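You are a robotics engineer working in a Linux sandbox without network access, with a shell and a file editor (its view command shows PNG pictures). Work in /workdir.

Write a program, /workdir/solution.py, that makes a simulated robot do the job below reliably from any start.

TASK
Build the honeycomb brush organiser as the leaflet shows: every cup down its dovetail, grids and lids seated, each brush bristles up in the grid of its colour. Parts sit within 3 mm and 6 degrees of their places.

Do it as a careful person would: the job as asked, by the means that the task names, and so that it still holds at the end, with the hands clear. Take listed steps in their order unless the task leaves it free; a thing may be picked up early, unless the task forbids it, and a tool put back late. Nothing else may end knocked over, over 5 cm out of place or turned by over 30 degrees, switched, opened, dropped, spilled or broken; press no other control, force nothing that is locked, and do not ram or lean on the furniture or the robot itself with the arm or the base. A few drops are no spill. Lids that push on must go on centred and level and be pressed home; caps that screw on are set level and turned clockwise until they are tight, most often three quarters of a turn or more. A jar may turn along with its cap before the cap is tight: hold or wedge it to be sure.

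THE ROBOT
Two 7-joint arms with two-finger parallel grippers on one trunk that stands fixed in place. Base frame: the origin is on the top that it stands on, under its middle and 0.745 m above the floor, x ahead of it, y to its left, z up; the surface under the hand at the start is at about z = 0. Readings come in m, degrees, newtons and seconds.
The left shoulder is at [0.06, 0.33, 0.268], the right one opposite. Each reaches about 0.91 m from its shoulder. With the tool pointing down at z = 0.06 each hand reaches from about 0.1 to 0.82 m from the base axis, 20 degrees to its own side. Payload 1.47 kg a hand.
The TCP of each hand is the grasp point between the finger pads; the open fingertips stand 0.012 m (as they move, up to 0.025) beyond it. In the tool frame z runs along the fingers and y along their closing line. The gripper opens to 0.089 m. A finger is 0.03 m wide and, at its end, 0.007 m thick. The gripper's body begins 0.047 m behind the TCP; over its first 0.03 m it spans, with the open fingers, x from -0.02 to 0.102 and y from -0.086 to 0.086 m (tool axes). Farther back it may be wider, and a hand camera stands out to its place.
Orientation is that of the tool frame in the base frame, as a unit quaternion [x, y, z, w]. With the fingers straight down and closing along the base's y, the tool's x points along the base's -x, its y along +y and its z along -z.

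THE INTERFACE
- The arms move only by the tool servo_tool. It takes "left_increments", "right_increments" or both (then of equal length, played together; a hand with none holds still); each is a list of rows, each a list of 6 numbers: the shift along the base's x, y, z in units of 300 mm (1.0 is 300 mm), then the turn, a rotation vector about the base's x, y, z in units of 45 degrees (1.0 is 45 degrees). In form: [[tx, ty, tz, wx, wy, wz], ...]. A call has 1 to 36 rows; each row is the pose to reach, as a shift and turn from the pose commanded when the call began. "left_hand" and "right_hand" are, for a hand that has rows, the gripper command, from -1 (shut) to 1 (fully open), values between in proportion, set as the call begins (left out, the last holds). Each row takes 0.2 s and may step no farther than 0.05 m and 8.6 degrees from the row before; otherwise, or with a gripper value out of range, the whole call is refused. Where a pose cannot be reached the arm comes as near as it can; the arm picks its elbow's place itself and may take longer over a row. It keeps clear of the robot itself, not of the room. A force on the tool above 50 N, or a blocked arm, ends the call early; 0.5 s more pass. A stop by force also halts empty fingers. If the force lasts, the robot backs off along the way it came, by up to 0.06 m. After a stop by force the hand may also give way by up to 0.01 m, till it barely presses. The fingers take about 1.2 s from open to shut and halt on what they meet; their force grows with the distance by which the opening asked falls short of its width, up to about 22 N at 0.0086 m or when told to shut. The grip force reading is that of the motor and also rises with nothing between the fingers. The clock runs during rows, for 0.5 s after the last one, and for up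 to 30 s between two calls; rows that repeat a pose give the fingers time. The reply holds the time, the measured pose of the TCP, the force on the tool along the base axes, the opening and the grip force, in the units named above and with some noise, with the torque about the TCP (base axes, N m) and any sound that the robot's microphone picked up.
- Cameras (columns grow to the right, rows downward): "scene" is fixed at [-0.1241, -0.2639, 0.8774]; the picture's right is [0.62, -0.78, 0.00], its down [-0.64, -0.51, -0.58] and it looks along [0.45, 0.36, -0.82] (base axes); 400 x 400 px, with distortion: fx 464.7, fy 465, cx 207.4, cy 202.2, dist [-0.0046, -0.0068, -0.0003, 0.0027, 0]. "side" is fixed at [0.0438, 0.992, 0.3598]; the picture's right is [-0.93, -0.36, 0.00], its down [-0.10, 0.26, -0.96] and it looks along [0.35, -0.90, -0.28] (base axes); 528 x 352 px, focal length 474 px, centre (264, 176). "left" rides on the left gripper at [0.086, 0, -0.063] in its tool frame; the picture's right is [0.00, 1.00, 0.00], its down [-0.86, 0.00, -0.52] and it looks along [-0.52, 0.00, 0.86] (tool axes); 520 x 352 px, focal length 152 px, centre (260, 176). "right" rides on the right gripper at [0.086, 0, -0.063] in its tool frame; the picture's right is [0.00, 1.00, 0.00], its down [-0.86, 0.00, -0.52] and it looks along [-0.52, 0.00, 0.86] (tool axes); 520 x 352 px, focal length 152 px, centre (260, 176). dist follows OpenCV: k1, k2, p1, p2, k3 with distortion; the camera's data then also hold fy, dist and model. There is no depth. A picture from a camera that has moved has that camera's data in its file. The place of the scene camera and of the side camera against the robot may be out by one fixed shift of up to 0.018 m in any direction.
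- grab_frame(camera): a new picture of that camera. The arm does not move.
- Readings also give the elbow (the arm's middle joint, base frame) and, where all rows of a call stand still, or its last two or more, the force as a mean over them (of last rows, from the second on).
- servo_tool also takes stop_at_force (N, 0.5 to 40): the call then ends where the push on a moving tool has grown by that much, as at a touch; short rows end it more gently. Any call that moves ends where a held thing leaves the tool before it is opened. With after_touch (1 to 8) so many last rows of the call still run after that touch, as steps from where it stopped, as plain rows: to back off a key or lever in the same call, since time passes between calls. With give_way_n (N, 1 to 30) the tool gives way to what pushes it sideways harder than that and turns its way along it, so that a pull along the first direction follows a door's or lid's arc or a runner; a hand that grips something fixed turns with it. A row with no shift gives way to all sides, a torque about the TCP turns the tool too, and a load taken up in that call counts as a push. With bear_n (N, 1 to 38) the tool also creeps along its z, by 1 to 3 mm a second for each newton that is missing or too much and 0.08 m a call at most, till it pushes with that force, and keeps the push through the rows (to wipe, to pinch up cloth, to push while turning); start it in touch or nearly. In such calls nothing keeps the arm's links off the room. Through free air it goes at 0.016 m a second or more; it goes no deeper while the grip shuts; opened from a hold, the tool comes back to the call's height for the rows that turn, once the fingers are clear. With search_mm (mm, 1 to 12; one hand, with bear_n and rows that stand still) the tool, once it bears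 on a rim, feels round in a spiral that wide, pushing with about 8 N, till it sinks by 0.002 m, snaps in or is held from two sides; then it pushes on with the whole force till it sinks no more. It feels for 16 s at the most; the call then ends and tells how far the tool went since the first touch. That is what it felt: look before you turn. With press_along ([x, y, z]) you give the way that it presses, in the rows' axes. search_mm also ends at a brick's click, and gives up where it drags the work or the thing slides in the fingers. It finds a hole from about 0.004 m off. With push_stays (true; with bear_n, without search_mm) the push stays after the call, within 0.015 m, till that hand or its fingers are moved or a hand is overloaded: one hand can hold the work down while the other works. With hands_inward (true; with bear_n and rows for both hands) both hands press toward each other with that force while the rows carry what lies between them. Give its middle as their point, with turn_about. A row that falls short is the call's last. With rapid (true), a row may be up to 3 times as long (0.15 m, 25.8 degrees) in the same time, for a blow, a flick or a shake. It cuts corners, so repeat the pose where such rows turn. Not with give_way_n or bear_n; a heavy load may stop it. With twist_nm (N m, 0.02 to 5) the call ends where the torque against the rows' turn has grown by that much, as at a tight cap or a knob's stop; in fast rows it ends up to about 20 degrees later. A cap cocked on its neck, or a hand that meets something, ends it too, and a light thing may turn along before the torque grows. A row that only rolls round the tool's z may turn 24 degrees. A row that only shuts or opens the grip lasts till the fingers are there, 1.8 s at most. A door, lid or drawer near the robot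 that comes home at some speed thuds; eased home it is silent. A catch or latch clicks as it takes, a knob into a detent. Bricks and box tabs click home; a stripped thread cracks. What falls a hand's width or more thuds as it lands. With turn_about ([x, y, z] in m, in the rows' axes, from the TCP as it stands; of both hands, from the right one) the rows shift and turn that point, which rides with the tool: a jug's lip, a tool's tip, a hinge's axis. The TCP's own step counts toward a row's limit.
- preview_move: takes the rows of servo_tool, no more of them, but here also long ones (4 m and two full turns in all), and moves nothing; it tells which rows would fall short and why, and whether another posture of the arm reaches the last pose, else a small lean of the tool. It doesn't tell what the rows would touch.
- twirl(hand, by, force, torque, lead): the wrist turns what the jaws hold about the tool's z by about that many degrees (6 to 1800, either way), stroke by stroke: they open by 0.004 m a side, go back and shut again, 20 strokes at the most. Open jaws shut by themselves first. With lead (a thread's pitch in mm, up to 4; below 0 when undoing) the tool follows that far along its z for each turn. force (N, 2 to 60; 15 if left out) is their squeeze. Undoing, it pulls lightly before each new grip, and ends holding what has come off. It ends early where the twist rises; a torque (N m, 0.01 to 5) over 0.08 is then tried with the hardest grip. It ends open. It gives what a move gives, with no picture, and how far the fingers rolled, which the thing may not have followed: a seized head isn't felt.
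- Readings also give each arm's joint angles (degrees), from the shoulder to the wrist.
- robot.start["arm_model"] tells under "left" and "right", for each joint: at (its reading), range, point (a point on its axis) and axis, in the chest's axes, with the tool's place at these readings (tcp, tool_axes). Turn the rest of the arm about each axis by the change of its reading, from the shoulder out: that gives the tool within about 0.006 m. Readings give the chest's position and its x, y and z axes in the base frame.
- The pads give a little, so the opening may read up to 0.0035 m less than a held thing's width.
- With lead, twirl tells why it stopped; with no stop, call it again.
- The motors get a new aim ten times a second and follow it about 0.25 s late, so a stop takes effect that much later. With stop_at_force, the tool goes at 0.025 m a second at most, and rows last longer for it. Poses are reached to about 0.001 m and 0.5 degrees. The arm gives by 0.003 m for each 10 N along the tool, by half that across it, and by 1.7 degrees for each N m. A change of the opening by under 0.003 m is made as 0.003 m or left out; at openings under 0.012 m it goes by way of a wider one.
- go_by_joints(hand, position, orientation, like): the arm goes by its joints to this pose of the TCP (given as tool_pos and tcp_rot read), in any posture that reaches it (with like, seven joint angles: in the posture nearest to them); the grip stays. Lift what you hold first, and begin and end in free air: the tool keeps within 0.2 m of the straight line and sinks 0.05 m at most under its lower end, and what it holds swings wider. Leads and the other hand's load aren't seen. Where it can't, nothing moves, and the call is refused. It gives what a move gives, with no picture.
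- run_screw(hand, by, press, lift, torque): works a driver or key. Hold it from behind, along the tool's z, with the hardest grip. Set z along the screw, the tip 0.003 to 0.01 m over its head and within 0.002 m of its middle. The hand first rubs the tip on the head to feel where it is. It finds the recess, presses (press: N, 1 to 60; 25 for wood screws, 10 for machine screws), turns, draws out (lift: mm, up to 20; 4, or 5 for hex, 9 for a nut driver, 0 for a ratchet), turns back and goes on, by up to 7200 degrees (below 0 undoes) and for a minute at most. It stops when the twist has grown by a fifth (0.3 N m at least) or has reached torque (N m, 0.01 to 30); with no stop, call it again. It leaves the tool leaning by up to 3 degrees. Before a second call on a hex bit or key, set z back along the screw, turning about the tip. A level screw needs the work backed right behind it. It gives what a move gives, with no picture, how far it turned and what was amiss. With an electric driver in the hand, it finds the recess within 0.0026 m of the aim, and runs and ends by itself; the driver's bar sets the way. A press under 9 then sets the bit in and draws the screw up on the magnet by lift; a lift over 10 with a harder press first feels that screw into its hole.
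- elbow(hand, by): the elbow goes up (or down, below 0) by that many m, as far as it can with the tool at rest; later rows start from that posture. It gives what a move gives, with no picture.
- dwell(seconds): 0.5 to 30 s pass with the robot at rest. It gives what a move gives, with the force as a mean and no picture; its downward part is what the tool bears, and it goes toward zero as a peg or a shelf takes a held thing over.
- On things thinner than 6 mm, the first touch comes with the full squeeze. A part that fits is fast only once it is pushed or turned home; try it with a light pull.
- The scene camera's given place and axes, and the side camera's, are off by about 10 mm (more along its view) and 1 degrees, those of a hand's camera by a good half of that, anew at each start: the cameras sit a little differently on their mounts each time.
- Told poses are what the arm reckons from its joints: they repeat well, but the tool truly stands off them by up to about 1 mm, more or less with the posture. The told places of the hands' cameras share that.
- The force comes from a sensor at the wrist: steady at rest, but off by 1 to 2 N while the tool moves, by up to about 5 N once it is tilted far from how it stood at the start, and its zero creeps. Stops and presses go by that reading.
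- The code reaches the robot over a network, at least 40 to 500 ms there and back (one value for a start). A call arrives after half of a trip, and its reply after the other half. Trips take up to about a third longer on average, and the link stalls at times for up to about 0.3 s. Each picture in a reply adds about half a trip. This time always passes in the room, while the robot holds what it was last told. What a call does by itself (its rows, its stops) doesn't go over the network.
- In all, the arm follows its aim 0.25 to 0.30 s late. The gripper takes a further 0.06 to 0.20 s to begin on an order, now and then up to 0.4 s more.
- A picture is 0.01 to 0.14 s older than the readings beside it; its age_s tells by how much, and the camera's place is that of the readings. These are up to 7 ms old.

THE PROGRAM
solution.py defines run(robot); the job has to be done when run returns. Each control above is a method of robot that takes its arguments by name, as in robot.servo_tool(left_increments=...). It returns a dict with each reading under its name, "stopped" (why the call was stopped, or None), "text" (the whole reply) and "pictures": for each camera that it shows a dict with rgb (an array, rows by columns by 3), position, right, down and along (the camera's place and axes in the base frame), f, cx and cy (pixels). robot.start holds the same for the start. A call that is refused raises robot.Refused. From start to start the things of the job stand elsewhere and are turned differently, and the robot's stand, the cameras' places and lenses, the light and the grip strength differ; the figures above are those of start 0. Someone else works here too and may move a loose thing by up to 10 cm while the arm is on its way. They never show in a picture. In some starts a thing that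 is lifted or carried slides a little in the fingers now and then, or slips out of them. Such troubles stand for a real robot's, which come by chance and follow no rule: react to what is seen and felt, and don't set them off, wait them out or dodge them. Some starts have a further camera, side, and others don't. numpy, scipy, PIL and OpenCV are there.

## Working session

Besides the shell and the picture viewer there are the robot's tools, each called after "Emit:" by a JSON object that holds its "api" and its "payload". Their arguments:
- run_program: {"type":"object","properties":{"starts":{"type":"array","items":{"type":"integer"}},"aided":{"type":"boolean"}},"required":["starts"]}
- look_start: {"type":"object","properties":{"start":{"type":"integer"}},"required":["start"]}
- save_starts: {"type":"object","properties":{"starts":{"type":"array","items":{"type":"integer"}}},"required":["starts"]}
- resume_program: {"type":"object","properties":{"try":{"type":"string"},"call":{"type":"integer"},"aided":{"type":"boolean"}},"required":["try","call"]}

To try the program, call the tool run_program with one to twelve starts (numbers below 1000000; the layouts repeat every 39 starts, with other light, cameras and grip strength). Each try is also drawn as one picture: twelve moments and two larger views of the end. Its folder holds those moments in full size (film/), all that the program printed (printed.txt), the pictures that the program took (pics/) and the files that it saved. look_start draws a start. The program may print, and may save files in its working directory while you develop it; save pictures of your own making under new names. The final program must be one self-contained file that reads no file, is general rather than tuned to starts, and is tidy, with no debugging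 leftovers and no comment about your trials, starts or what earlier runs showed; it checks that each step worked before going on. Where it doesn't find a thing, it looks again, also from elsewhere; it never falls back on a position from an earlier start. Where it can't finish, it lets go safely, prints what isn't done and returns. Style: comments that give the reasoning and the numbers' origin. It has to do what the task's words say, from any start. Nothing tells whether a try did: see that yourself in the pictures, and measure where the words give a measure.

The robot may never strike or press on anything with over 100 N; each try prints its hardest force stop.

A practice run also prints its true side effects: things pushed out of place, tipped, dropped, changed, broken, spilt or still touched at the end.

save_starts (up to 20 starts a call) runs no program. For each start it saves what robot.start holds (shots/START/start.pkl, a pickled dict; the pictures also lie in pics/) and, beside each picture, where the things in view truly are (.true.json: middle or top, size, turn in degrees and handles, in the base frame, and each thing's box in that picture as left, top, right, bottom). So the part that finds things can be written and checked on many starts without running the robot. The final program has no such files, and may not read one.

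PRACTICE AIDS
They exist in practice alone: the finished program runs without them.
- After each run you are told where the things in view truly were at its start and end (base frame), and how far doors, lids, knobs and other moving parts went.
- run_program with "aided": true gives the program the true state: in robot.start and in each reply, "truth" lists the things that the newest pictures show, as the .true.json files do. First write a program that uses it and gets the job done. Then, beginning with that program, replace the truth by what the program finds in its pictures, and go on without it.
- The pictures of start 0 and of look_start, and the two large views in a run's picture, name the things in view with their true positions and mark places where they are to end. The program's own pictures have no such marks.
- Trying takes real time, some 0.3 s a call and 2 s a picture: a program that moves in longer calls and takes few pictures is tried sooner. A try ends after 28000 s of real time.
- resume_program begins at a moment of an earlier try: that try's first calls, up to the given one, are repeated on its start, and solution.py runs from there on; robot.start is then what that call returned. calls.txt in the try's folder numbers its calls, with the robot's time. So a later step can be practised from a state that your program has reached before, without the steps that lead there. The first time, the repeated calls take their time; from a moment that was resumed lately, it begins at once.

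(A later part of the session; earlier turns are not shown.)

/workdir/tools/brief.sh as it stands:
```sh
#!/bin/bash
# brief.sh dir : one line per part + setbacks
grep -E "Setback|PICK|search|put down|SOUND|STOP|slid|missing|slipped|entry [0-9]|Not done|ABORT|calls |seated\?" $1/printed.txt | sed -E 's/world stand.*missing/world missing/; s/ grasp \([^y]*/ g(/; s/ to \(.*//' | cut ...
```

```bash
cd /workdir && cat src/g_planner.py
```

```text
# ----------------------------------------------------------------------------
# Ways to hold a part.
# ----------------------------------------------------------------------------
RELEASE = 0.006     # the jaws open by this much to let go


class Grasp:
    """The tool's pose in a part's frame, and the width that the jaws hold.

    spare is the room on each side as they come down, stand_off the way back along the fingers
    until they are clear of the part, and cost how much less the grasp is liked than the best.
    A grasp across corners lets the part turn: it will do to set a part up, but not to fit it.
    """

    def __init__(self, tool, width, spare, stand_off, cost, firm=True):
        self.tool, self.width, self.stand_off, self.cost, self.firm = tool, width, stand_off, cost, firm
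        self.opening = width + 2 * spare


def fingertips_at(place, side, pitch, width, across=0.0, beyond=0.0):
    """The tool with the middle of its fingertips at place, then shifted along its own x and z."""
    return hand_pose(place, side, pitch) @ shift(across, 0, beyond - fingertip(width))


def cup_grasps(kind):
    """From outside at the rim. The slanting ones, and those across corners, are for a cup that has fallen;
    one that lies in a tight place is taken round its middle, or by no more than half of two flats."""
    pitches = (0, 15, -15, 30, -30, 45, -45, 60, -60, 90, -90, 120, -120, 135, -135)
    for side, pitch, shallow in itertools.product(range(0, 360, 30), pitches, (False, True)):
        corners, steep = side % 60 == 0, abs(pitch) <= 30
        if corners and (abs(pitch) < 30 or shallow):
            continue
        width = 2 * FLAT / (np.cos(np.pi / 6) if corners else 1)
        depth, slant = 0.011 if shallow and steep else 0.022, abs(heading(pitch)[1])
        height = np.interp(abs(pitch), (60, 120), (CUP_HEIGHT[kind] - depth, depth))
        if shallow and not steep:
            tool = fingertips_at(UP * height, side, pitch, width)
        else:
            # A finger is as wide as a flat, so on the flats beside the rail it has to keep 4 mm back from the hub.
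            back = heading(side) * 0.004 * np.sign(heading(side)[0].round(1)) * (not corners)
            tool = fingertips_at(UP * height - back, side, pitch, width, beyond=0.012 * slant)
        # With the camera on the rail's side, one picture shows both the rail and its slot.
        cost = abs(pitch) / 90 + 2 * corners + 0.3 * shallow + 0.3 * (heading(side)[0] < 0.5)
        yield Grasp(tool, width, 0.004 if shallow and not steep else 0.007, depth + 0.014 + 0.03 * slant, cost, not corners)


def cover_grasps(kind):
    """By the knob, the pads 2 mm above the plate; one that lies on its back, by the plate's edges."""
    for side in range(0, 360, 30):
        width = 2 * KNOB_RADIUS[kind]
        for pitch in (0, 15, -15):
            height = LID_TOP + 0.002 + 0.015 * abs(heading(pitch)[1])
            yield Grasp(fingertips_at(UP * height, side, pitch, width), width, 0.008, 0.03, abs(pitch) / 30)
        width = 2 * FLAT / (np.cos(np.pi / 6) if side % 60 == 0 else 1)
        for pitch in (75, -75, 90, -90, 105, -105, 120, -120, 135, -135):
            yield Grasp(fingertips_at(UP * 0.008, side, pitch, width, beyond=0.006), width, 0.008, 0.045, 2)


def brush_grasps(kind):
    """By the ferrule, with a corner of the slanting pads: they pass under the bristles, and
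    the camera, level with the grip, sees the whole handle and the hole that it is to enter."""
    width = FERRULE_WIDTH
    # Pitch, the corner's height, how far it reaches past the axis, and cost. The third way clears a grid's
    # knob, and the later ones the table beside a brush that lies.
    ways = ((-35, 0.118, 0.008, 0), (-45, 0.122, 0.008, 0.3), (-32, 0.125, 0.006, 0.7),
            (-60, 0.125, 0.004, 1.5), (-45, 0.125, 0.004, 1.8), (-33, 0.125, 0.004, 2.1))
    for side, (pitch, height, past, cost) in itertools.product(range(0, 360, 15), ways):
        tool = fingertips_at(UP * height - heading(side) * past, side, pitch, width, across=0.015)
        yield Grasp(tool, width, 0.007, 0.04, cost)
    # One that lies in a tight place is taken square on, wherever there is room along it.
    for side, pitch, height in itertools.product(range(0, 360, 15), (-90, 90), (0.04, 0.065, 0.09, 0.118)):
        yield Grasp(fingertips_at(UP * height, side, pitch, width, beyond=0.003), width, 0.003, 0.02, 2, False)


def box_distance(points, boxes):
    outside = np.maximum(np.maximum(boxes[:, 0] - points[:, None], points[:, None] - boxes[:, 1]), 0)
    return np.sqrt((outside * outside).sum(axis=2).min(initial=1))


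def clears_part(grasp, kind):
    """Whether the hand, opened a little, is clear of the very part that it is to hold."""
    return box_distance(apply(inverse(grasp.tool), SHAPES[kind].skin), hand_boxes(grasp.width + RELEASE)) > 0.0005


GRASPS = {kind: [grasp for grasp in make(kind) if clears_part(grasp, kind)]
          for kinds, make in ((CUPS, cup_grasps), (COVERS, cover_grasps), (BRUSHES, brush_grasps)) for kind in kinds}


# ----------------------------------------------------------------------------
# Planning: which arm, which grasp, which posture and which way.
# ----------------------------------------------------------------------------
LINK_RADIUS = 0.055
STEEPEST = 66       # degrees by which the tool may lean: beyond that the hand's body meets the table
SHOVE = 0.035       # room for an open finger and a lean
MAST = np.linspace((0, 0, 0), (0, 0, 0.6), 16)      # the scene camera's, between the shoulders
MAST_BRACKET = prism_shape(rectangle(-0.1, 0.105, -0.045, 0.045), 0, 0.125)


def lowest(tool, gap, load=()):
    """The height of the lowest point of the hand and of its load (points in the tool frame)."""
    boxes = hand_boxes(gap)
    own = (boxes.mean(axis=1) @ tool[2, :3] - (boxes[:, 1] - boxes[:, 0]) / 2 @ np.abs(tool[2, :3])).min()
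    return tool[2, 3] + (np.reshape(load, (-1, 3)) @ tool[2, :3]).min(initial=own)


def load_of(thing, grasp):
    return apply(inverse(grasp.tool), thing.shape.skin[::3]) if thing else np.zeros((0, 3))


def lean_of(tool):
    return 180 - tilt_of(tool)


def detours(arm, goal, joints):
    """Postures that may serve as stops between the arm's present one and joints."""
    for (tool, near), rise in itertools.product(((arm.tool, arm.joints), (goal, joints)), (0.05, 0.11)):
        yield arm.solve(lifted(tool, rise), near)
    for share in (0, 0.25, 0.5, 0.75, 1):
        posture = arm.joints + (joints - arm.joints) * share
        for lean, turn in itertools.product((0, -12, -30), (0, 25, -25, 50, -50)):
            yield posture + (turn, lean, 0, 0, 0, 0, 0)
        for lean, bend in ((-10, 115), (-25, 135), (-35, 120)):     # drawn in, the tool pointing down
            yield np.array([posture[0], lean, 0, bend, 0, 180 - lean - bend, posture[6]])


class Space:
    """The room that some things leave free."""

    def __init__(self, things):
        clouds = [apply(thing.pose, thing.shape.skin) for thing in things]
        self.cloud = np.vstack([MAST_BRACKET.skin, *clouds]).astype(np.float32)
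        self.parts = np.vstack([np.zeros((1, 3)), *(c for c, thing in zip(clouds, things) if thing.kind != "leaflet")])
        self.tree = spatial.cKDTree(self.cloud, balanced_tree=False)

    def round_hand(self, tool, gap, most):
        boxes, points = np.float32(hand_boxes(gap)), apply(np.float32(inverse(tool)), self.cloud)
        boxes[0, 0, 1] = boxes[1, 0, 1]     # nothing else is to come between the jaws either
        near = (points > boxes.min(axis=(0, 1)) - most) & (points < boxes.max(axis=(0, 1)) + most)
        return min(most, box_distance(points[near.all(axis=1)], boxes))

    def round_points(self, points, most):
        return self.tree.query(points, distance_upper_bound=most)[0].min(initial=most)

    def top(self, point, radius):
        """The height of what stands within radius of a plumb line through point."""
        return self.parts[np.hypot(*(self.parts - point).T[:2]) < radius, 2].max(initial=0)


class Station:
    """An arm at a place of work: the tool's pose and the joints there."""

    def __init__(self, arm, tool, joints, cost):
        self.arm, self.tool, self.joints, self.cost = arm, tool, joints, cost

    def check(self, tool):
        """A pose worked out from newer pictures has to be near the one for which there is known to be room."""
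        distance, angle = gap_between(tool, self.tool)
        if distance > 0.008 or angle > 8:
            raise Setback("the part or its place has shifted")


class Planner:
    def __init__(self, world, arms):
        self.world, self.arms = world, arms
        self.refused = []       # stations that the robot turned down
        self.rests = {}
        for arm in arms:
            # At rest an arm points out to its own side, so that its elbow does not lean over the work.
            outward = 72 * np.sign(arm.shoulder[1])
            tool = hand_pose(arm.shoulder * (1, 1, 0) + heading(outward) * 0.47 + UP * 0.3, outward)
            self.rests[arm] = Station(arm, tool, next(arm.postures(tool)), 0)
        self.rest_links = {arm: np.vstack(arm.links(rest.joints)[1:]) for arm, rest in self.rests.items()}

    @property
    def ceiling(self):
        """How high a thing may stand that has not been seen."""
        return BOARD_TOP + (BRUSH_LENGTH if any(map(self.world.missing, BRUSHES)) else CUP_HEIGHT["tall"] + 0.005)

    def other(self, arm):
        return self.arms[1 - self.arms.index(arm)]

    def space(self, *but):
        return Space([thing for thing in self.world.things if thing not in but])

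    def body_slack(self, arm, joints, gap, space):
        """By how much a posture is clear of the robot itself, of the room and of the things."""
        tool, upper, fore = arm.links(joints)
        back, boxes, other = inverse(tool), hand_boxes(gap), self.rest_links[self.other(arm)]
        links = np.vstack([upper[8:], fore])
        x, _, z = np.vstack([links, apply(tool, [(0, 0, -0.15), (0, 0, -0.03), (0.06, 0, -0.07)])]).T + LINK_RADIUS
        return min(box_distance(apply(back, upper), boxes) - 0.068,     # what the robot allows to its own links
                   box_distance(apply(back, other), boxes) - 0.15,      # and to the other arm's
                   box_distance(apply(back, MAST), boxes) - 0.06,
                   spatial.distance.cdist(links, other).min() - 0.19,
                   spatial.distance.cdist(links, MAST).min() - 0.06 - LINK_RADIUS,
                   space.round_points(links, 0.1) - 0.02 - LINK_RADIUS,
                   links[:, 2].min() - 0.03 - LINK_RADIUS,
                   # The wall behind the table is at x = 0.73; from z = 0.5 up, a lamp stands out to x = 0.575.
                   (0.7 - x).min(), np.maximum(0.56 - x, 0.485 - z).min())

    def above(self, tool, gap, space, load=()):
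        """The tool raised until hand and load are 25 mm above all that stands near."""
        top = max(self.ceiling, space.top(tool[:3, 3], 0.16))
        return lifted(tool, max(0, top + 0.025 - lowest(tool, gap, load)))

    def reach(self, arm, poses, gap, space, over=False):
        """A station at the first of the poses, from which the arm reaches the others too."""
        for joints in arm.postures(poses[0], over):
            if any(bad.arm is arm and np.abs(bad.joints - joints).max() < 8 for bad in self.refused):
                continue
            chain = (arm.solve(goal, joints) for goal in poses)
            if all(arm.allows(link) and link[3] > 42 and self.body_slack(arm, link, gap, space) > 0 for link in chain):
                return Station(arm, poses[0], joints, abs(joints[2]) / 80 + max(0, joints[3] - 165) / 15)
        return None

    def station(self, arm, thing, place, grasp, gap, space, over=False):
        """How an arm can take a thing at place, or let go of it there, with its jaws at gap; or None."""
        tool = place @ grasp.tool
        backed = tool @ shift(z=-grasp.stand_off)
        # A grip is never quite as planned, so less is asked once the part is held.
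        if lowest(tool, grasp.width) < np.clip(apply(place, thing.shape.skin)[:, 2].min(), 0, BOARD_TOP) - 0.002 * bool(arm.held):
            return None
        room = 0.007
        for step in [tool, between(tool, backed, 0.5), backed, lifted(tool, 0.02), lifted(tool, 0.05), lifted(backed, 0.04)]:
            room = space.round_hand(step, gap, room)
            if room < (0.0004 if arm.held else 0.0012):
                return None
        highest = self.above(tool, gap, space, load_of(thing, grasp))
        found = self.reach(arm, [tool, backed, highest, self.above(lifted(backed, 0.04), gap, space)], gap, space, over)
        if found:
            found.cost += (0.007 - room) / 0.006
        return found

    def stations(self):
        """The same as a function that remembers its answers: many grasps of a symmetric part come to one."""
        spaces, known = {}, {}

        def station(arm, thing, place, grasp, gap, over):
            tool = place @ grasp.tool
            key = arm, over, round(gap, 4), np.round(tool + 0.0, 4).tobytes()
            if key not in known and lean_of(tool) < STEEPEST:
                spaces[thing] = spaces.get(thing) or self.space(thing)
                known[key] = self.station(arm, thing, place, grasp, gap, spaces[thing], over)
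            return known.get(key)
        return station

    def holds(self, thing, targets, firm):
        """The ways (arm, grasp, wrist turned over) to leave a part at one of the targets."""
        station = self.stations()
        return [(arm, grasp, over) for arm, grasp, over in itertools.product(self.arms, GRASPS[thing.kind], (False, True))
                if (grasp.firm or not firm) and any(
                    station(arm, thing, place, grasp, grasp.width + RELEASE, over) for place, _ in targets)]

    def transfer(self, things, targets, busy, firm=True, next_holds=None):
        """The best way to bring one of the things to one of the targets, as (thing, grasp, station to take
        it, target's index, station to leave it); or None. busy is the arm that is not at rest.

        targets are (pose, cost). If the arm holds the thing already, only the second half is planned.
        The robot does not turn a loaded wrist over, so both stations have it the same way round.
        With next_holds, only targets count at which the thing can be taken again in one of these.
        """
        options = []
        for thing in things:
            held = busy.held is thing
            for grasp, arm in itertools.product([busy.grasp] if held else GRASPS[thing.kind], [busy] if held else self.arms):
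                start = thing.pose @ grasp.tool
                usable = (held or lean_of(start) < STEEPEST) and (grasp.firm or not firm)
                for k, (target, cost) in enumerate(targets if usable else ()):
                    end = target @ grasp.tool
                    if lean_of(end) < STEEPEST:
                        # The wrist's roll and the distance stand in for the time that the way takes.
                        rolls = [wrap(bearing(tool[:3, 0]) - bearing(tool[:3, 3] - arm.shoulder)) for tool in (start, end)]
                        cost += (grasp.cost + (lean_of(start) + lean_of(end)) / 120 + 0.7 * (arm is not busy)
                                 + abs(rolls[0] - rolls[1]) / 600 + max(np.abs(rolls)) / 900
                                 + max(0.5, np.linalg.norm(start[:2, 3] - arm.shoulder[:2])))
                        options += [(cost + 2.4 * over, arm, thing, grasp, k, over)
                                    for over in ([arm.turned_over] if held else (False, True))]
        station, found = self.stations(), []

        def leads_on(thing, place):
            return any(station(arm, thing, place, grasp, grasp.opening, over) for arm, grasp, over in next_holds)

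        for cost, arm, thing, grasp, k, over in sorted(options, key=lambda option: option[0]):
            # Stations only add to the cost, so those that come later can gain little.
            if found and cost > min(found, key=lambda way: way[0])[0] - 0.15 - 0.02 * len(found):
                break
            start = busy.held is thing or station(arm, thing, thing.pose, grasp, grasp.opening, over)
            end = start and station(arm, thing, targets[k][0], grasp, grasp.width + RELEASE, over)
            if end and (not next_holds or leads_on(thing, targets[k][0])):
                start = end if busy.held is thing else start
                found.append((cost + start.cost + end.cost, thing, grasp, start, k, end))
        return min(found, key=lambda way: way[0])[1:] if found else None

    def shove(self, thing):
        """A way to push a part into the open with the shut fingers, as (station behind it, shift); or None."""
        skin, alone, others, found = thing.skin, Space([thing]), self.space(thing), []
        bottom, top = skin[:, 2].min(), skin[:, 2].max()
        for way in range(0, 360, 30):
            push = heading(way) * SHOVE
            rooms = [others.round_points(skin + push * share, 0.04) for share in (0, 0.25, 0.5, 0.75, 1, 1.5)]
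            if min(rooms) < min(rooms[0] - 0.001, 0.004) or rooms[-1] < 0.01:
                continue
            # Low down is best, lest it tip. Where it lies against something, the tips get behind it only near its top.
            for rise, side, lean in itertools.product((0.004, 0.02, 0.038), (90, -90), (0, 20, -20)):
                tips = pose(thing.middle * (1, 1, 0) + UP * (bottom + rise), rotation(heading(way + 90) * lean))
                tools = (pose(-heading(way) * back) @ tips @ fingertips_at((0, 0, 0), way + side, 0, 0)
                         for back in np.arange(0.006, 0.1, 0.002) if bottom + rise < top - 0.005)
                tool = next((tool for tool in tools if alone.round_hand(tool, 0, 0.003) > 0.002), None)
                if tool is None:
                    continue
                path = [tool, pose(push / 2) @ tool, pose(push) @ tool, lifted(tool, 0.03), self.above(tool, 0, others)]
                if all(others.round_hand(step, 0, 0.003) > 0.002 for step in path) and alone.round_hand(path[3], 0, 0.003) > 0.002:
                    stations = filter(None, (self.reach(arm, path, 0, others) for arm in self.arms))
                    found += [(at.cost + 10 * rise + abs(lean) / 100 - 50 * rooms[4], at, push) for at in stations]
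        return min(found, key=lambda way: way[0])[1:] if found else None

    def viewpoint(self, arm, point, height, back, sides, pitch):
        """The quickest easy station with the camera at height, and back from point toward one of the sides."""
        space, found = self.space(arm.held), []
        for side in sides:
            tool = hand_pose((0, 0, 0), side, pitch)
            tool[:3, 3] = point * np.array([1, 1, 0]) + heading(side) * back + UP * height - tool[:3, :3] @ MOUNT[:3, 3]
            tool = self.above(tool, arm.gap, space, load_of(arm.held, arm.grasp))
            if space.round_hand(tool, arm.gap, 0.03) > 0.02:    # the leaflet stands higher than the hand rises
                found.append(self.reach(arm, [tool], arm.gap, space))
        found = [at for at in found if at and at.cost < 0.8]
        return min(found, key=lambda at: 3 * at.cost + np.abs(at.joints - arm.joints).max() / 90, default=None)

    def route(self, arm, goal, joints):
        """Postures on the way to goal, such that even swings from one to the next keep clear; or None."""
        space, load = self.space(arm.held), load_of(arm.held, arm.grasp)

        def slack(posture):
            """What is to spare: for the hand, for its load, for the load beside the arm's own foot, and so on."""
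            tool, upper, _ = arm.links(posture)
            carried = apply(tool, load)
            return np.array([space.round_hand(tool, arm.gap, 0.02) - 0.02, space.round_points(carried, 0.02) - 0.02,
                             spatial.distance.cdist(carried, np.vstack([upper, MAST])).min(initial=1) - 0.03 - LINK_RADIUS,
                             lowest(tool, arm.gap, load) - self.ceiling - 0.01, self.body_slack(arm, posture, arm.gap, space)])

        def is_clear(a, b):
            count = int(np.abs((b - a) * (1, 1, 1, 1, 0.6, 0.6, 0.3)).max() / 3) + 2    # steps of about 25 mm
            return all(all(slack(a + (b - a) * ((k * 0.618) % 1)) > needed) for k in range(1, count + 1))

        def legs(a, b):
            """The robot makes a swing as asked only if the tool neither strays far nor sinks on it, nor
            tips a load. It does not find a posture again in which the wrist is straight."""
            tools = np.array([arm.forward(posture)[0] for posture in np.linspace(a, b, 9)])
            places, leans = tools[:, :3, 3], [lean_of(tool) for tool in tools]
            strays = np.linalg.norm(places - np.linspace(places[0], places[-1], 9), axis=1).max()
            tips = arm.held and max(leans) > max(leans[0], leans[-1]) + 5
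            if strays < 0.15 and places[:, 2].min() > places[[0, -1], 2].min() - 0.035 and not tips:
                return [b]
            middle = max((a + (b - a) * share for share in (0.5, 0.4, 0.6, 0.3, 0.7)), key=lambda stop: min(abs(stop[5]), 9))
            return legs(a, middle) + legs(middle, b)

        # The way may be as tight as its ends are, so long as the goal itself touches nothing.
        if slack(joints)[:3].min() < -0.018:
            return None
        needed = np.min([np.zeros(5), slack(arm.joints), slack(joints)], axis=0) - 0.004
        if is_clear(arm.joints, joints):
            return legs(arm.joints, joints)
        stops = [stop for stop in detours(arm, goal, joints) if arm.allows(stop) and abs(stop[5]) > 9 and all(slack(stop) > needed)]
        stops = np.array([arm.joints, joints, *stops])
        # Take the shortest chain of stops, and strike out its first swing that is not clear, until all are.
        lengths = spatial.distance.cdist(stops, stops, "chebyshev") + spatial.distance.cdist(stops, stops) / 2 + 30
        cleared = {}
        while len(cleared) < 600:
            toward = csgraph.dijkstra(lengths, indices=1, return_predecessors=True)[1]
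            if toward[0] < 0:
                break
            way, here = [], 0
            while here != 1:
                swing = here, toward[here]
                if swing not in cleared:
                    cleared[swing] = is_clear(*stops[list(swing)])
                if not cleared[swing]:
                    lengths[swing] = lengths[swing[::-1]] = 0
                    break
                way, here = way + legs(*stops[list(swing)]), swing[1]
            else:
                return way
        return None

    def order(self, slots):
        """Put in order slots that may be filled in any: last the easiest to reach with all others filled."""
        filled, order = {slot: Thing(slot.kind, slot.pose) for slot in slots}, []

        def effort(slot):
            thing, best = filled[slot], np.inf
            space = Space(self.world.built() + self.world.of_kind("leaflet") + [t for t in filled.values() if t is not thing])
            targets = slot.targets()[:1 + (slot.kind in CUPS)]
            for over, (place, cost), arm, grasp in itertools.product((False, True), targets, self.arms, GRASPS[slot.kind]):
                cost += grasp.cost + 0.7 * (arm.name == "right") + 1.2 * over
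                if cost < best - 0.3 and grasp.firm and lean_of(place @ grasp.tool) < 50:
                    station = self.station(arm, thing, place, grasp, grasp.width + RELEASE, space, over)
                    best = min(best, cost + station.cost if station else np.inf)
            return best

        while len(filled) > 1:
            # The brushes' colours take turns: in their rack, those of one colour box in one of the other.
            kinds = [slot.kind for slot in filled]
            due = [slot for slot in filled if slot.kind not in BRUSHES or 2 * kinds.count(slot.kind) >= len(kinds)]
            order.insert(0, min(due, key=effort))
            del filled[order[0]]
        return [*filled, *order]
```

```bash
cd /workdir && tools/brief.sh runs/024_start10 190 | grep -v "seated?\|brush slide" | sed -n 1,75p
```

```text
90 world missing []
149 PICK tall (0.412 0.320 0.008 y-54 t0) left g(y30 t0) cost 0.0 0.0 0.0 
   SOUND 73 heard: thud
Setback: the fingers have closed further.
The part has slipped out of the fingers.
187 world missing []
209 PICK tall (0.235 0.318 0.008 y65 t0) left g(y30 t30) cost 0.3 0.4 0.0 
278 PICK tall (0.469 0.242 0.048 y-173 t89) left g(y-30 t60) cost 0.7 0.0 0.0 
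Setback: the tall is not where it was.
307 world missing []
332 PICK tall (0.396 0.249 0.025 y-52 t90) left g(y-150 t90) cost 1.3 0.4 0.1 
Setback: the tall or something beside it stopped the fingers.
371 world missing []
400 PICK tall (0.396 0.249 0.024 y-52 t90) left g(y-150 t90) cost 1.3 0.4 0.1 
Setback: the tall or something beside it stopped the fingers.
441 world missing []
472 PICK tall (0.396 0.249 0.025 y-52 t90) left g(y-150 t90) cost 1.3 0.3 0.1 
Setback: the tall or something beside it stopped the fingers.
513 world missing []
544 PICK tall (0.396 0.249 0.025 y-52 t90) left g(y-150 t90) cost 1.3 0.4 0.1 
Setback: the tall or something beside it stopped the fingers.
585 world missing []
614 PICK tall (0.396 0.249 0.025 y-52 t90) left g(y-150 t90) cost 1.3 0.3 0.1 
Setback: the tall or something beside it stopped the fingers.
655 world missing []
683 PICK tall (0.396 0.249 0.025 y-52 t90) left g(y-150 t90) cost 1.3 0.4 0.1 
Setback: the tall or something beside it stopped the fingers.
724 world missing []
755 PICK tall (0.396 0.249 0.025 y-52 t90) left g(y-150 t90) cost 1.3 0.3 0.1 
Setback: the tall or something beside it stopped the fingers.
797 world missing []
828 PICK tall (0.396 0.249 0.024 y-52 t89) left g(y-150 t90) cost 1.3 0.2 0.1 
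Setback: the tall or something beside it stopped the fingers.
870 world missing []
890 PICK medium (0.437 0.404 0.006 y-93 t15) left g(y-30 t15) cost 0.5 0.0 0.5 
930 PICK medium (0.278 0.405 0.007 y180 t1) left g(y-30 t15) cost 0.2 0.0 0.3 
968 PICK low (0.438 0.498 0.006 y86 t14) left g(y30 t0) cost 0.0 0.0 0.9 
1008 PICK low (0.257 0.500 0.007 y114 t1) left g(y-30 t0) cost 0.3 0.3 0.5 
1045 PICK lid (0.249 -0.082 0.007 y32 t2) left g(y-30 t0) cost 0.0 0.0 1.0 
1090 PICK lid (0.250 -0.175 0.009 y30 t2) left g(y-90 t0) cost 0.0 0.0 0.9 
1129 PICK lid (0.312 -0.234 0.010 y30 t1) left g(y120 t15) cost 0.5 0.0 0.7 
   SOUND 522 heard: thud
Setback: the fingers have closed further.
The part has slipped out of the fingers.
1170 world missing ['lid']
1170 PICK lid (0.226 -0.252 0.009 y24 t2) right g(y30 t15) cost 0.5 0.4 0.8 
1222 slid
1244 PICK purple grid (0.405 0.037 -0.000 y-131 t2) right g(y150 t0) cost 0.0 0.0 0.3 
1262 slid
1338 world missing []
1338 PICK lid (0.290 -0.132 0.008 y29 t1) left g(y-150 t0) cost 0.0 0.0 0.3 
   SOUND 637 heard: thud
Setback: the fingers have closed further.
The part has slipped out of the fingers.
1383 world missing []
1383 PICK lid (0.265 -0.065 0.006 y44 t1) left g(y-150 t0) cost 0.0 0.0 0.3 
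1424 PICK purple brush (0.408 -0.165 0.009 y-15 t0) left g(y75 t35) cost 0.0 0.0 0.0 
1469 PICK purple brush (0.366 -0.210 0.008 y7 t0) left g(y150 t45) cost 0.3 0.8 0.6 
1511 PICK purple brush (0.408 -0.253 0.011 y8 t1) right g(y-105 t35) cost 0.0 0.0 0.6 
   SOUND 733 heard: thud, thud, thud
Setback: the fingers have closed further.
The part has slipped out of the fingers.
1566 world missing []
1566 PICK purple brush (0.390 -0.008 0.004 y11 t89) left g(y-120 t60) cost 1.5 0.0 0.0 
1673 PICK tall (0.396 0.249 0.024 y-52 t89) left g(y-150 t90) cost 1.3 0.0 0.1 
Setback: the tall or something beside it stopped the fingers.
1716 world missing []
1745 PICK tall (0.395 0.249 0.026 y-52 t91) left g(y-150 t90) cost 1.3 0.0 0.1 
Setback: the tall or something beside it stopped the fingers.
1789 world missing []
1817 PICK tall (0.396 0.249 0.026 y-52 t91) left g(y-150 t90) cost 1.3 0.0 0.1 
Setback: the tall or something beside it stopped the fingers.
1859 world missing []
1888 PICK tall (0.395 0.249 0.026 y-52 t91) left g(y-150 t90) cost 1.3 0.0 0.1 
Setback: the tall or something beside it stopped the fingers.
```

```bash
cd /workdir && cat src/f_world.py && cat tools/lib.py tools/est.py tools/seq.py
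```

```text
# ----------------------------------------------------------------------------
# What is where.
# ----------------------------------------------------------------------------
DEBUG = False #DEV
def log(*a): print("%.0f" % getattr(globals().get("DEV"), "t", 0), *a) #DEV
def diff(a, b): return "d(%.1f %.1f %.1f|%.1f %.1f %.1f)" % (*((b[:3, 3] - a[:3, 3]) * 1000), *rotvec_of(b[:3, :3] @ a[:3, :3].T)) #DEV
def truly(thing): return DEV.truly(thing) if hasattr(globals().get("DEV"), "f") else "" #DEV
def show(a): return "(%.3f %.3f %.3f y%.0f t%.0f)" % (*a[:3, 3], yaw_of(a), tilt_of(a)) #DEV
KIT = {"black brush": 3, "purple brush": 3, "tall": 2, "low": 2, "medium": 2, "purple grid": 1, "black grid": 1, "lid": 4}
SURE = 10       # votes: a rail or a mouth in full view earns about that much from one picture
TABLE = (0.08, -0.46), (0.6, 0.82)      # the part of the table that the hands can work on


class Thing:
    def __init__(self, kind, place, shape=None):
        self.kind, self.pose, self.shape = kind, place, shape or SHAPES[kind]
        self.votes = np.zeros((2, 6))   # of a cup: for either end as its mouth, and each side as its rail's
        self.rested = []                # the poses in which it has been put down
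        self.slot = None                # once it is built in

    @property
    def middle(self):
        return apply(self.pose, self.shape.middle)

    def fills(self, points):
        """Which points lie in the room that it takes up."""
        x, y, z = apply(inverse(self.pose), points).T
        if self.kind == "leaflet":
            return (x > -0.005) & (np.abs(y) < 0.22)
        radius = 0.012 if self.kind in BRUSHES else 0.032
        return (np.hypot(x, y) < radius) & (z > -0.003) & (z < 2 * self.shape.middle[2] + 0.002)

    @property
    def skin(self):
        return apply(self.pose, self.shape.skin)

    @property
    def in_doubt(self):
        return self.kind in CUPS and self.votes.flat[1:].max() > -SURE

    def weigh(self, views, others):
        """Add what the views say about a cup's mouth and rail, and give it the likeliest of its twelve poses."""
        ends = either_end(self.kind, self.pose)
        for view in views:
            self.votes += [rail_votes(self.kind, end, view, others) + mouth_vote(self.kind, end, view, others) for end in ends]
        end, side = divmod(self.votes.argmax(), 6)
        self.pose = ends[end] @ spin(z=60 * side)
        # No pose is ever ruled out by more than a few good pictures can make up for.
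        votes = np.maximum(self.votes - self.votes.max(), -3 * SURE)
        self.votes = np.array([np.roll(votes[end], -side), np.roll(votes[1 - end], side)])


class World:
    def __init__(self):
        self.things = []
        self.stand = self.rack = None
        self.bare = np.zeros((0, 3))    # points of the table that neither a board nor the cloth covers

    def add(self, kind, place, shape=None):
        self.things.append(Thing(kind, place, shape))
        return self.things[-1]

    def of_kind(self, *kinds):
        return [thing for thing in self.things if thing.kind in kinds]

    def loose(self, *kinds):
        return [thing for thing in self.of_kind(*(kinds or KIT)) if not thing.slot]

    def built(self):
        return [thing for thing in self.things if thing.slot]

    def bodies(self, *but):
        return [(thing.shape, thing.pose) for thing in self.things if thing not in but]

    def missing(self, kind):
        return KIT[kind] - len(self.of_kind(kind))

    def is_taken(self, points):
        return np.any([thing.fills(points) for thing in self.things if thing.kind != "rack"], axis=0)

    def seek(self, views, may_lie, low=TABLE[0], high=TABLE[1]):
        """Look in the views for all parts that are missing: first standing, then, for the kinds in may_lie, fallen."""
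        known, fits = list(self.things), {kind: [] for kind in KIT}
        # A weak fit is taken only once no fallen part explains the pictures better.
        for (fallen, enough), kind in itertools.product(((False, FOUND), (True, PLAUSIBLE + 0.02)), KIT):
            guess = brush_guesses if kind in BRUSHES else guesses
            if self.missing(kind) and (kind in may_lie or not fallen):
                fits[kind] += [best_fit(kind, place, views, self.bodies())
                               for place in guess(kind, fallen, views, low, high, self.is_taken, 3 + 2 * self.missing(kind))]
            if DEBUG: print(kind,fallen,' | '.join('%.2f %.2f %d'%(f.support,f.likeness,f.seen) for f in fits[kind])) #DEV
            for fit in sorted(fits[kind], key=lambda fit: -fit.support * np.sqrt(fit.likeness)):
                middle = apply(fit.pose, SHAPES[kind].middle)
                if (self.missing(kind) and fit.support > enough - 0.08 * (kind in BRUSHES) and fit.likeness > 0.45
                        and fit.seen > 25 and not self.is_taken(middle[None])[0]):
                    self.add(kind, fit.pose)
            self.place_rack()
        # Now that it is known what hides what, fit them once more.
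        for thing in self.of_kind(*KIT):
            if thing not in known:
                near, others = nearest(views, thing.middle, 6), self.bodies(thing)
                thing.pose = refine(fitting_shape(thing.kind), thing.pose, near, others, spans=NARROW).pose
                if thing.kind in CUPS:
                    thing.weigh(near, others)

    def review(self, views):
        """Forget the loose parts that the views should show but do not."""
        for thing in self.loose():
            near = nearest(views, thing.middle, 4, 0.33)
            fit = refine(fitting_shape(thing.kind), thing.pose, near, self.bodies(thing), spans=NARROW)
            if fit.seen > 40 and fit.support < REFUTED:
                self.things.remove(thing)

    def track_stand(self, views, search_round=False):
        """Follow the stand and all that is built on it. Tells whether the views bear it out.

        Cups swivel in their dovetails by up to 7 degrees, so the hub alone counts where enough of it shows.
        """
        built, stand = self.built(), self.stand
        whole = Compound([(thing.shape, inverse(stand.pose) @ thing.pose) for thing in built])

        def move_to(place):
            change = (like_turn(place, stand.pose) if len(built) == 1 else place) @ inverse(stand.pose)
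            for thing in built:
                thing.pose = change @ thing.pose

        if search_round:
            fit = find_moved(whole, stand.pose, views, self.bodies(*built))
            if not fit:
                return False
            move_to(fit.pose)
        hub = refine(STAND, stand.pose, views, self.bodies(stand), (2, 2, 0.01, 0.01, 0.01, 2))
        log("hub %.2f %d" % (hub.support, hub.seen), diff(stand.pose, hub.pose)) #DEV
        if hub.seen > 50 and hub.support > FOUND:
            move_to(hub.pose)
            return True
        fit = refine(whole, stand.pose, views, self.bodies(*built), (2, 2, 0.01, 0.01, 0.01, 0.01))
        log("whole %.2f %d" % (fit.support, fit.seen), diff(stand.pose, fit.pose)) #DEV
        if fit.seen < 40:       # too little of it shows to tell
            return True
        if fit.support > PLAUSIBLE and gap_between(fit.pose, stand.pose)[0] > 0.0015:    # more than the cups' play explains
            move_to(fit.pose)
        return fit.support > REFUTED

    def note_bare_table(self, views):
        places = lattice((*TABLE[0], 0), (*TABLE[1], 0), 0.01)
        self.bare = places[colour_share(views, places[:, None], "white") > 0.7]

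    def free_spots(self, *but):
        """Spots of bare table, 40 mm all round and in easy reach, those with the most room for the hand first."""
        counts = spatial.cKDTree(self.bare).query_ball_point(self.bare, 0.04, return_length=True)
        x, y, _ = self.bare.T
        spots = self.bare[(counts >= 0.9 * np.pi * 4 ** 2) & (np.abs(x - 0.33) < 0.15) & (np.hypot(x - 0.06, np.abs(y) - 0.33) > 0.25)]
        cloud = np.vstack([thing.skin for thing in self.things if thing not in but])
        room = spatial.cKDTree(cloud[:, :2]).query(spots[:, :2])[0]
        scores = (room > 0.055) * (np.minimum(room, 0.09) + 0.15 - 0.15 * np.linalg.norm(spots - self.stand.pose[:3, 3], axis=1))
        return spots[peaks(scores, spots, 0.06, 6)]

    def place_rack(self):
        """The rack is a block that stands 20 mm out round the brushes' feet."""
        feet = [thing.pose[:2, 3] for thing in self.loose(*BRUSHES)
                if tilt_of(thing.pose) < 10 and np.linalg.norm((thing.pose - self.stand.pose)[:2, 3]) > 0.09]
        if len(feet) >= 5:
            middle, size, yaw = cv2.minAreaRect(np.float32(feet))
            x, y = np.array(size) / 2 + 0.021
            self.rack = self.rack or self.add("rack", None, SHAPES["lid"])
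            self.rack.pose = upright((*middle, 0), yaw)
            self.rack.shape = prism_shape(rectangle(-x, x, -y, y), 0, RACK_TOP, 0.005)
import sys,glob,pickle,json,numpy as np,os
sys.path.insert(0,'/workdir/tools')
np.set_printoptions(precision=3,suppress=True,linewidth=200)
from show import load
for _f in sorted(glob.glob('/workdir/src/*.py')):
    exec(compile(open(_f).read(),_f,'exec'),globals())
class Fake:
    class Refused(Exception): pass
    def __init__(s,start): s.start=start
def replay(d):
    C=load(d); rb=Fake(C[0][2]); A={n:Arm(rb,n) for n in('left','right')}; V=[]
    for i,(n,k,r) in enumerate(C):
        if 'left_tool_pos' in r:
            for a in A.values(): a.take(r)
        for c,p in (r.get('pictures') or {}).items():
            if c in A: v=View(p,A[c]); v.n=i; V.append(v)
    return C,A,V
def ray(v,px):
    c=v.camera; return c[:3,3],c[:3,:3]@np.array([*((np.array(px)-v.centre)/v.focal),1])
def tri(obs):
    M=np.zeros((3,3));b=np.zeros(3)
    for o,d in obs:
        d=d/np.linalg.norm(d);P=np.eye(3)-np.outer(d,d);M+=P;b+=P@o
    return np.linalg.solve(M,b)
def montage(ims,out,nc=3,s=1):
    ims=[cv2.resize(np.ascontiguousarray(i),None,fx=s,fy=s,interpolation=cv2.INTER_CUBIC) if s!=1 else i for i in ims]
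    H=max(i.shape[0] for i in ims);W=max(i.shape[1] for i in ims)
    ims=[cv2.copyMakeBorder(i,0,H-i.shape[0],0,W-i.shape[1],0) for i in ims]
    nc=min(nc,len(ims))
    while len(ims)%nc: ims.append(ims[0]*0)
    cv2.imwrite(out,np.vstack([np.hstack(ims[k:k+nc]) for k in range(0,len(ims),nc)])[...,::-1])
def truth(start):
    return start['truth']
def draw(v,items,s=2,others=()):
    im=cv2.resize(v.rgb,None,fx=s,fy=s,interpolation=cv2.INTER_CUBIC)
    for k,(shape,T) in enumerate(items):
        m=v.visible_edges(shape,T,[o for o in items if o[1] is not T]+list(others))
        px=(v.pixels(apply(inverse(v.camera)@T,m[:,:3]))+.5)*s-.5
        for p in px: cv2.circle(im,(int(p[0]*16),int(p[1]*16)),12,((255,0,0),(0,200,255),(255,255,0),(0,255,0))[k%4],-1,cv2.LINE_AA,4)
    return im
def survey(s,d=None,verbose=False):
    C,A,V=replay(d or f'runs/006_start{s}')
    S=np.array([t for t in C[0][2]['truth'] if 'stand' in t['name']][0]['centre'])*[1,1,0]
    stand=None
    for a in A.values():
        sg=[]
        for v in V:
            if v.arm is a and np.linalg.norm((v.camera[:3,3]-S)[:2])<.2:
                f=find_stand([v],S,.02)
                if f: sg.append((v,f.pose))
        first=stand is None
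        if first: stand=upright(np.mean([p[:3,3] for _,p in sg],0)*[1,1,0],yaw_of(sg[0][1]))
        f=calibrate(a,sg,stand,10 if first else .7)
        if verbose: print(s,a.name,len(sg),'sup %.2f'%f.support,(f.pose[:3,3]-S)*1000,a.camera_error[:3,3]*1000,rotvec_of(a.camera_error))
        if first: stand=f.pose
    return C,A,V,stand
NAMES={'tall':'tall','medium':'medium','low':'low','lid':'lid','black brush grid':'black grid','purple brush grid':'purple grid','black eye':'black brush','purple cheek':'purple brush','stand':'stand'}
def kind_of(t): return [v for k,v in NAMES.items() if k in t['name']][0]
def compare(W,tr,verbose=True):
    bad=0
    for t in tr:
        k=kind_of(t); c=[th for th in W.of_kind(k)]
        if not c: print('   MISSING',k); bad+=1; continue
        def cen(th): return apply(th.pose,(.003 if k in CUPS else 0,0,th.shape.middle[2]))
        th=min(c,key=lambda th:np.linalg.norm(cen(th)-t['centre'])); e=(cen(th)-t['centre'])*1000
        per={'lid':60,'stand':60}.get(k,120 if 'grid' in k else 360)
        dy=wrap(bearing(th.pose[:3,0])-t['yaw']-(180 if k in CUPS else 0),per) if k not in BRUSHES else 0
        flag=np.linalg.norm(e)>2.5 or abs(dy)>4 or abs(tilt_of(th.pose)-t['tilt'])>3
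        bad+=flag
        if flag or verbose: print('  ','!!' if flag else '  ',k,e.round(1),'yaw %.0f tilt %.0f/%d'%(dy,tilt_of(th.pose),t['tilt']),th.votes.round(0) if k in CUPS else '')
    return bad
def resurvey(d,upto=None):
    """calibrated views of a job's run"""
    C,A,V=replay(d); S=np.array([t for t in C[0][2]['truth'] if 'stand' in t['name']][0]['centre'])*[1,1,0] if 'truth' in C[0][2] else None
    import re
    for l in open(d+'/printed.txt'):
        m=re.search(r'calibrated (\w+) .*\((.*) y(.*) t0\) d\((.*)\|(.*)\)',l)
        if m:
            A[m[1]].camera_error=nudge([*map(float,m[4].split()),*map(float,m[5].split())])
            if m[1]=='left': stand=like_turn(upright([*map(float,m[2].split())],float(m[3])),spin(z=-90))
    t=0
    for i,(n,k,r) in enumerate(C):
        t=r.get('time',t)
        for v in V:
            if v.n==i: v.t=t
    return C,A,[v for v in V if v.n>0],stand
def job_at(d,t):
    """the job's state at the last picture before time t"""
    C=load(d); J=Job(Fake(C[0][2])); last=None
    for n,k,r in C:
        if r.get('time',0)>t: break
        if 'left_tool_pos' in r:
            for a in J.arms: a.take(r); a.aim=a.tool
        if 'snap' in r: last=(k['camera'],r['snap']); [a for a in J.arms if a.name==k['camera']][0].camera_error=r['snap']['err']
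    name,s=last; W=J.world; J.busy=arm=[a for a in J.arms if a.name==name][0]
    for k,p,b in s['things']:
        th=W.add(k,p); th.built=b; th.votes-=30; th.votes[0,0]=0
        if k=='stand': W.stand=th
    J.steps=leaflet_steps(W.stand)
    for sl in J.slots():
        if sl.base.thing:
            c=[th for th in W.of_kind(sl.kind) if th.built and not th.slot and np.linalg.norm((th.pose-sl.pose)[:3,3])<.007]
            if c: sl.seat(c[0])
    if s['held']:
        arm.held=W.add(s['held'],arm.tool@inverse(s['grasp'])); g=min(GRASPS[s['held']],key=lambda g:np.abs(g.tool-s['grasp']).sum())
        arm.grasp=copy.copy(g); arm.grasp.tool,arm.grasp.taken=s['grasp'],s['taken']
    W.place_rack()
    return J
def why(P,arm,thing,place,grasp,gap,space,over):
    tool=place@grasp.tool; backed=tool@shift(z=-grasp.stand_off)
    if lowest(tool, grasp.width) < np.clip(apply(place, thing.shape.skin)[:, 2].min(), 0, BOARD_TOP): return 'low'
    room=min(space.round_hand(s,gap,.007) for s in [tool, between(tool, backed, 0.5), backed, lifted(tool, 0.02), lifted(tool, 0.05), lifted(backed, 0.04)])
    poses=[tool, backed, P.above(tool, gap, space, load_of(thing, grasp)), P.above(lifted(backed, 0.04), gap, space)]
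    o=[]
    for j in arm.postures(poses[0],over):
        ch=[arm.solve(g,j) for g in poses]
        o.append('j%d:'%j[2]+'/'.join('lim' if not arm.allows(l) else 'str' if l[3]<=42 else '%.0f'%(1000*P.body_slack(arm,l,gap,space)) for l in ch))
    return 'room %.1f %s'%(room*1000,' '.join(o))
from lib import *
# est.py DIR t... : estimates of built things against truth at these times, and overlay
d=sys.argv[1]; C,A,V,stand=resurvey(d); ims=[]
for t in map(float,sys.argv[2:]):
    v=min(V,key=lambda v:abs(v.t-t)); r=C[v.n][2]; s=r['snap']; out=[]
    for k,p,b in s['things']:
        c=[x for x in r.get('truth') or () if kind_of(x)==k]
        if not b or not c: continue
        m=apply(p,(.0031 if k in CUPS else 0,0,SHAPES[k].middle[2])); x=min(c,key=lambda x:np.linalg.norm(m-x['centre']))
        e=(x['centre']-m)*1000
        if np.linalg.norm(e)<30: out.append('%s(%.1f %.1f %.1f y%.0f t%d)'%(k[:8],*e,wrap(x['yaw']-yaw_of(p)-180*(k in CUPS),60),x['tilt']))
    print('%.0f'%v.t,'true-est',' '.join(out))
    items=[(SHAPES[k],p) for k,p,b in s['things'] if k!='leaflet']
    if s['held']: items.append((SHAPES[s['held']],v.tool@inverse(s['grasp'])))
    ims.append(draw(v,items,3)[150:750,480:1080])
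montage(ims,'v/a.png',2)
from lib import *
d=sys.argv[1]; t0,t1=map(float,sys.argv[2:4]); pats=sys.argv[4].split(',') if len(sys.argv)>4 else []; C=load(d); now=0; last={}
for i,(n,k,r) in enumerate(C):
    now=r.get('time',now)
    if not t0<=now<=t1: continue
    h=k.get('hand') or k.get('camera') or ('left' if 'left_increments' in k else 'right')
    if 'refused' in r: print(i,n,'REFUSED'); continue
    if h+'_tool_pos' not in r: continue
    o={a:b for a,b in k.items() if a in('stop_at_force','give_way_n','left_hand','right_hand')}
    T=pose(r[h+'_tool_pos'],Rotation.from_quat(r[h+'_tcp_rot']).as_matrix())
    s=''
    for t in r.get('truth') or ():
        if any(p in t['name'] for p in pats) and np.linalg.norm((np.array(t['centre'])-T[:3,3])[:2])<.13:
            e='%s%s y%d t%d'%(t['name'][:4],(np.array(t['centre'])*1000).round().astype(int).tolist(),t['yaw'],t['tilt'])
            if e not in last: s+=' '+e
            last[e]=1
    print(i,'%.1f'%now,n[:5],h[0],(T[:3,3]*1000).round(1),'y%.1f l%.1f'%(yaw_of(T),lean_of(T)),'F',np.round(r[h+'_wrist_force'],1),'g%.1f'%(1000*r[h+'_finger_gap']),' '.join('%s=%.2g'%(a[:4],b) for a,b in o.items()),'STOP' if r.get('stopped') else '',s)
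```

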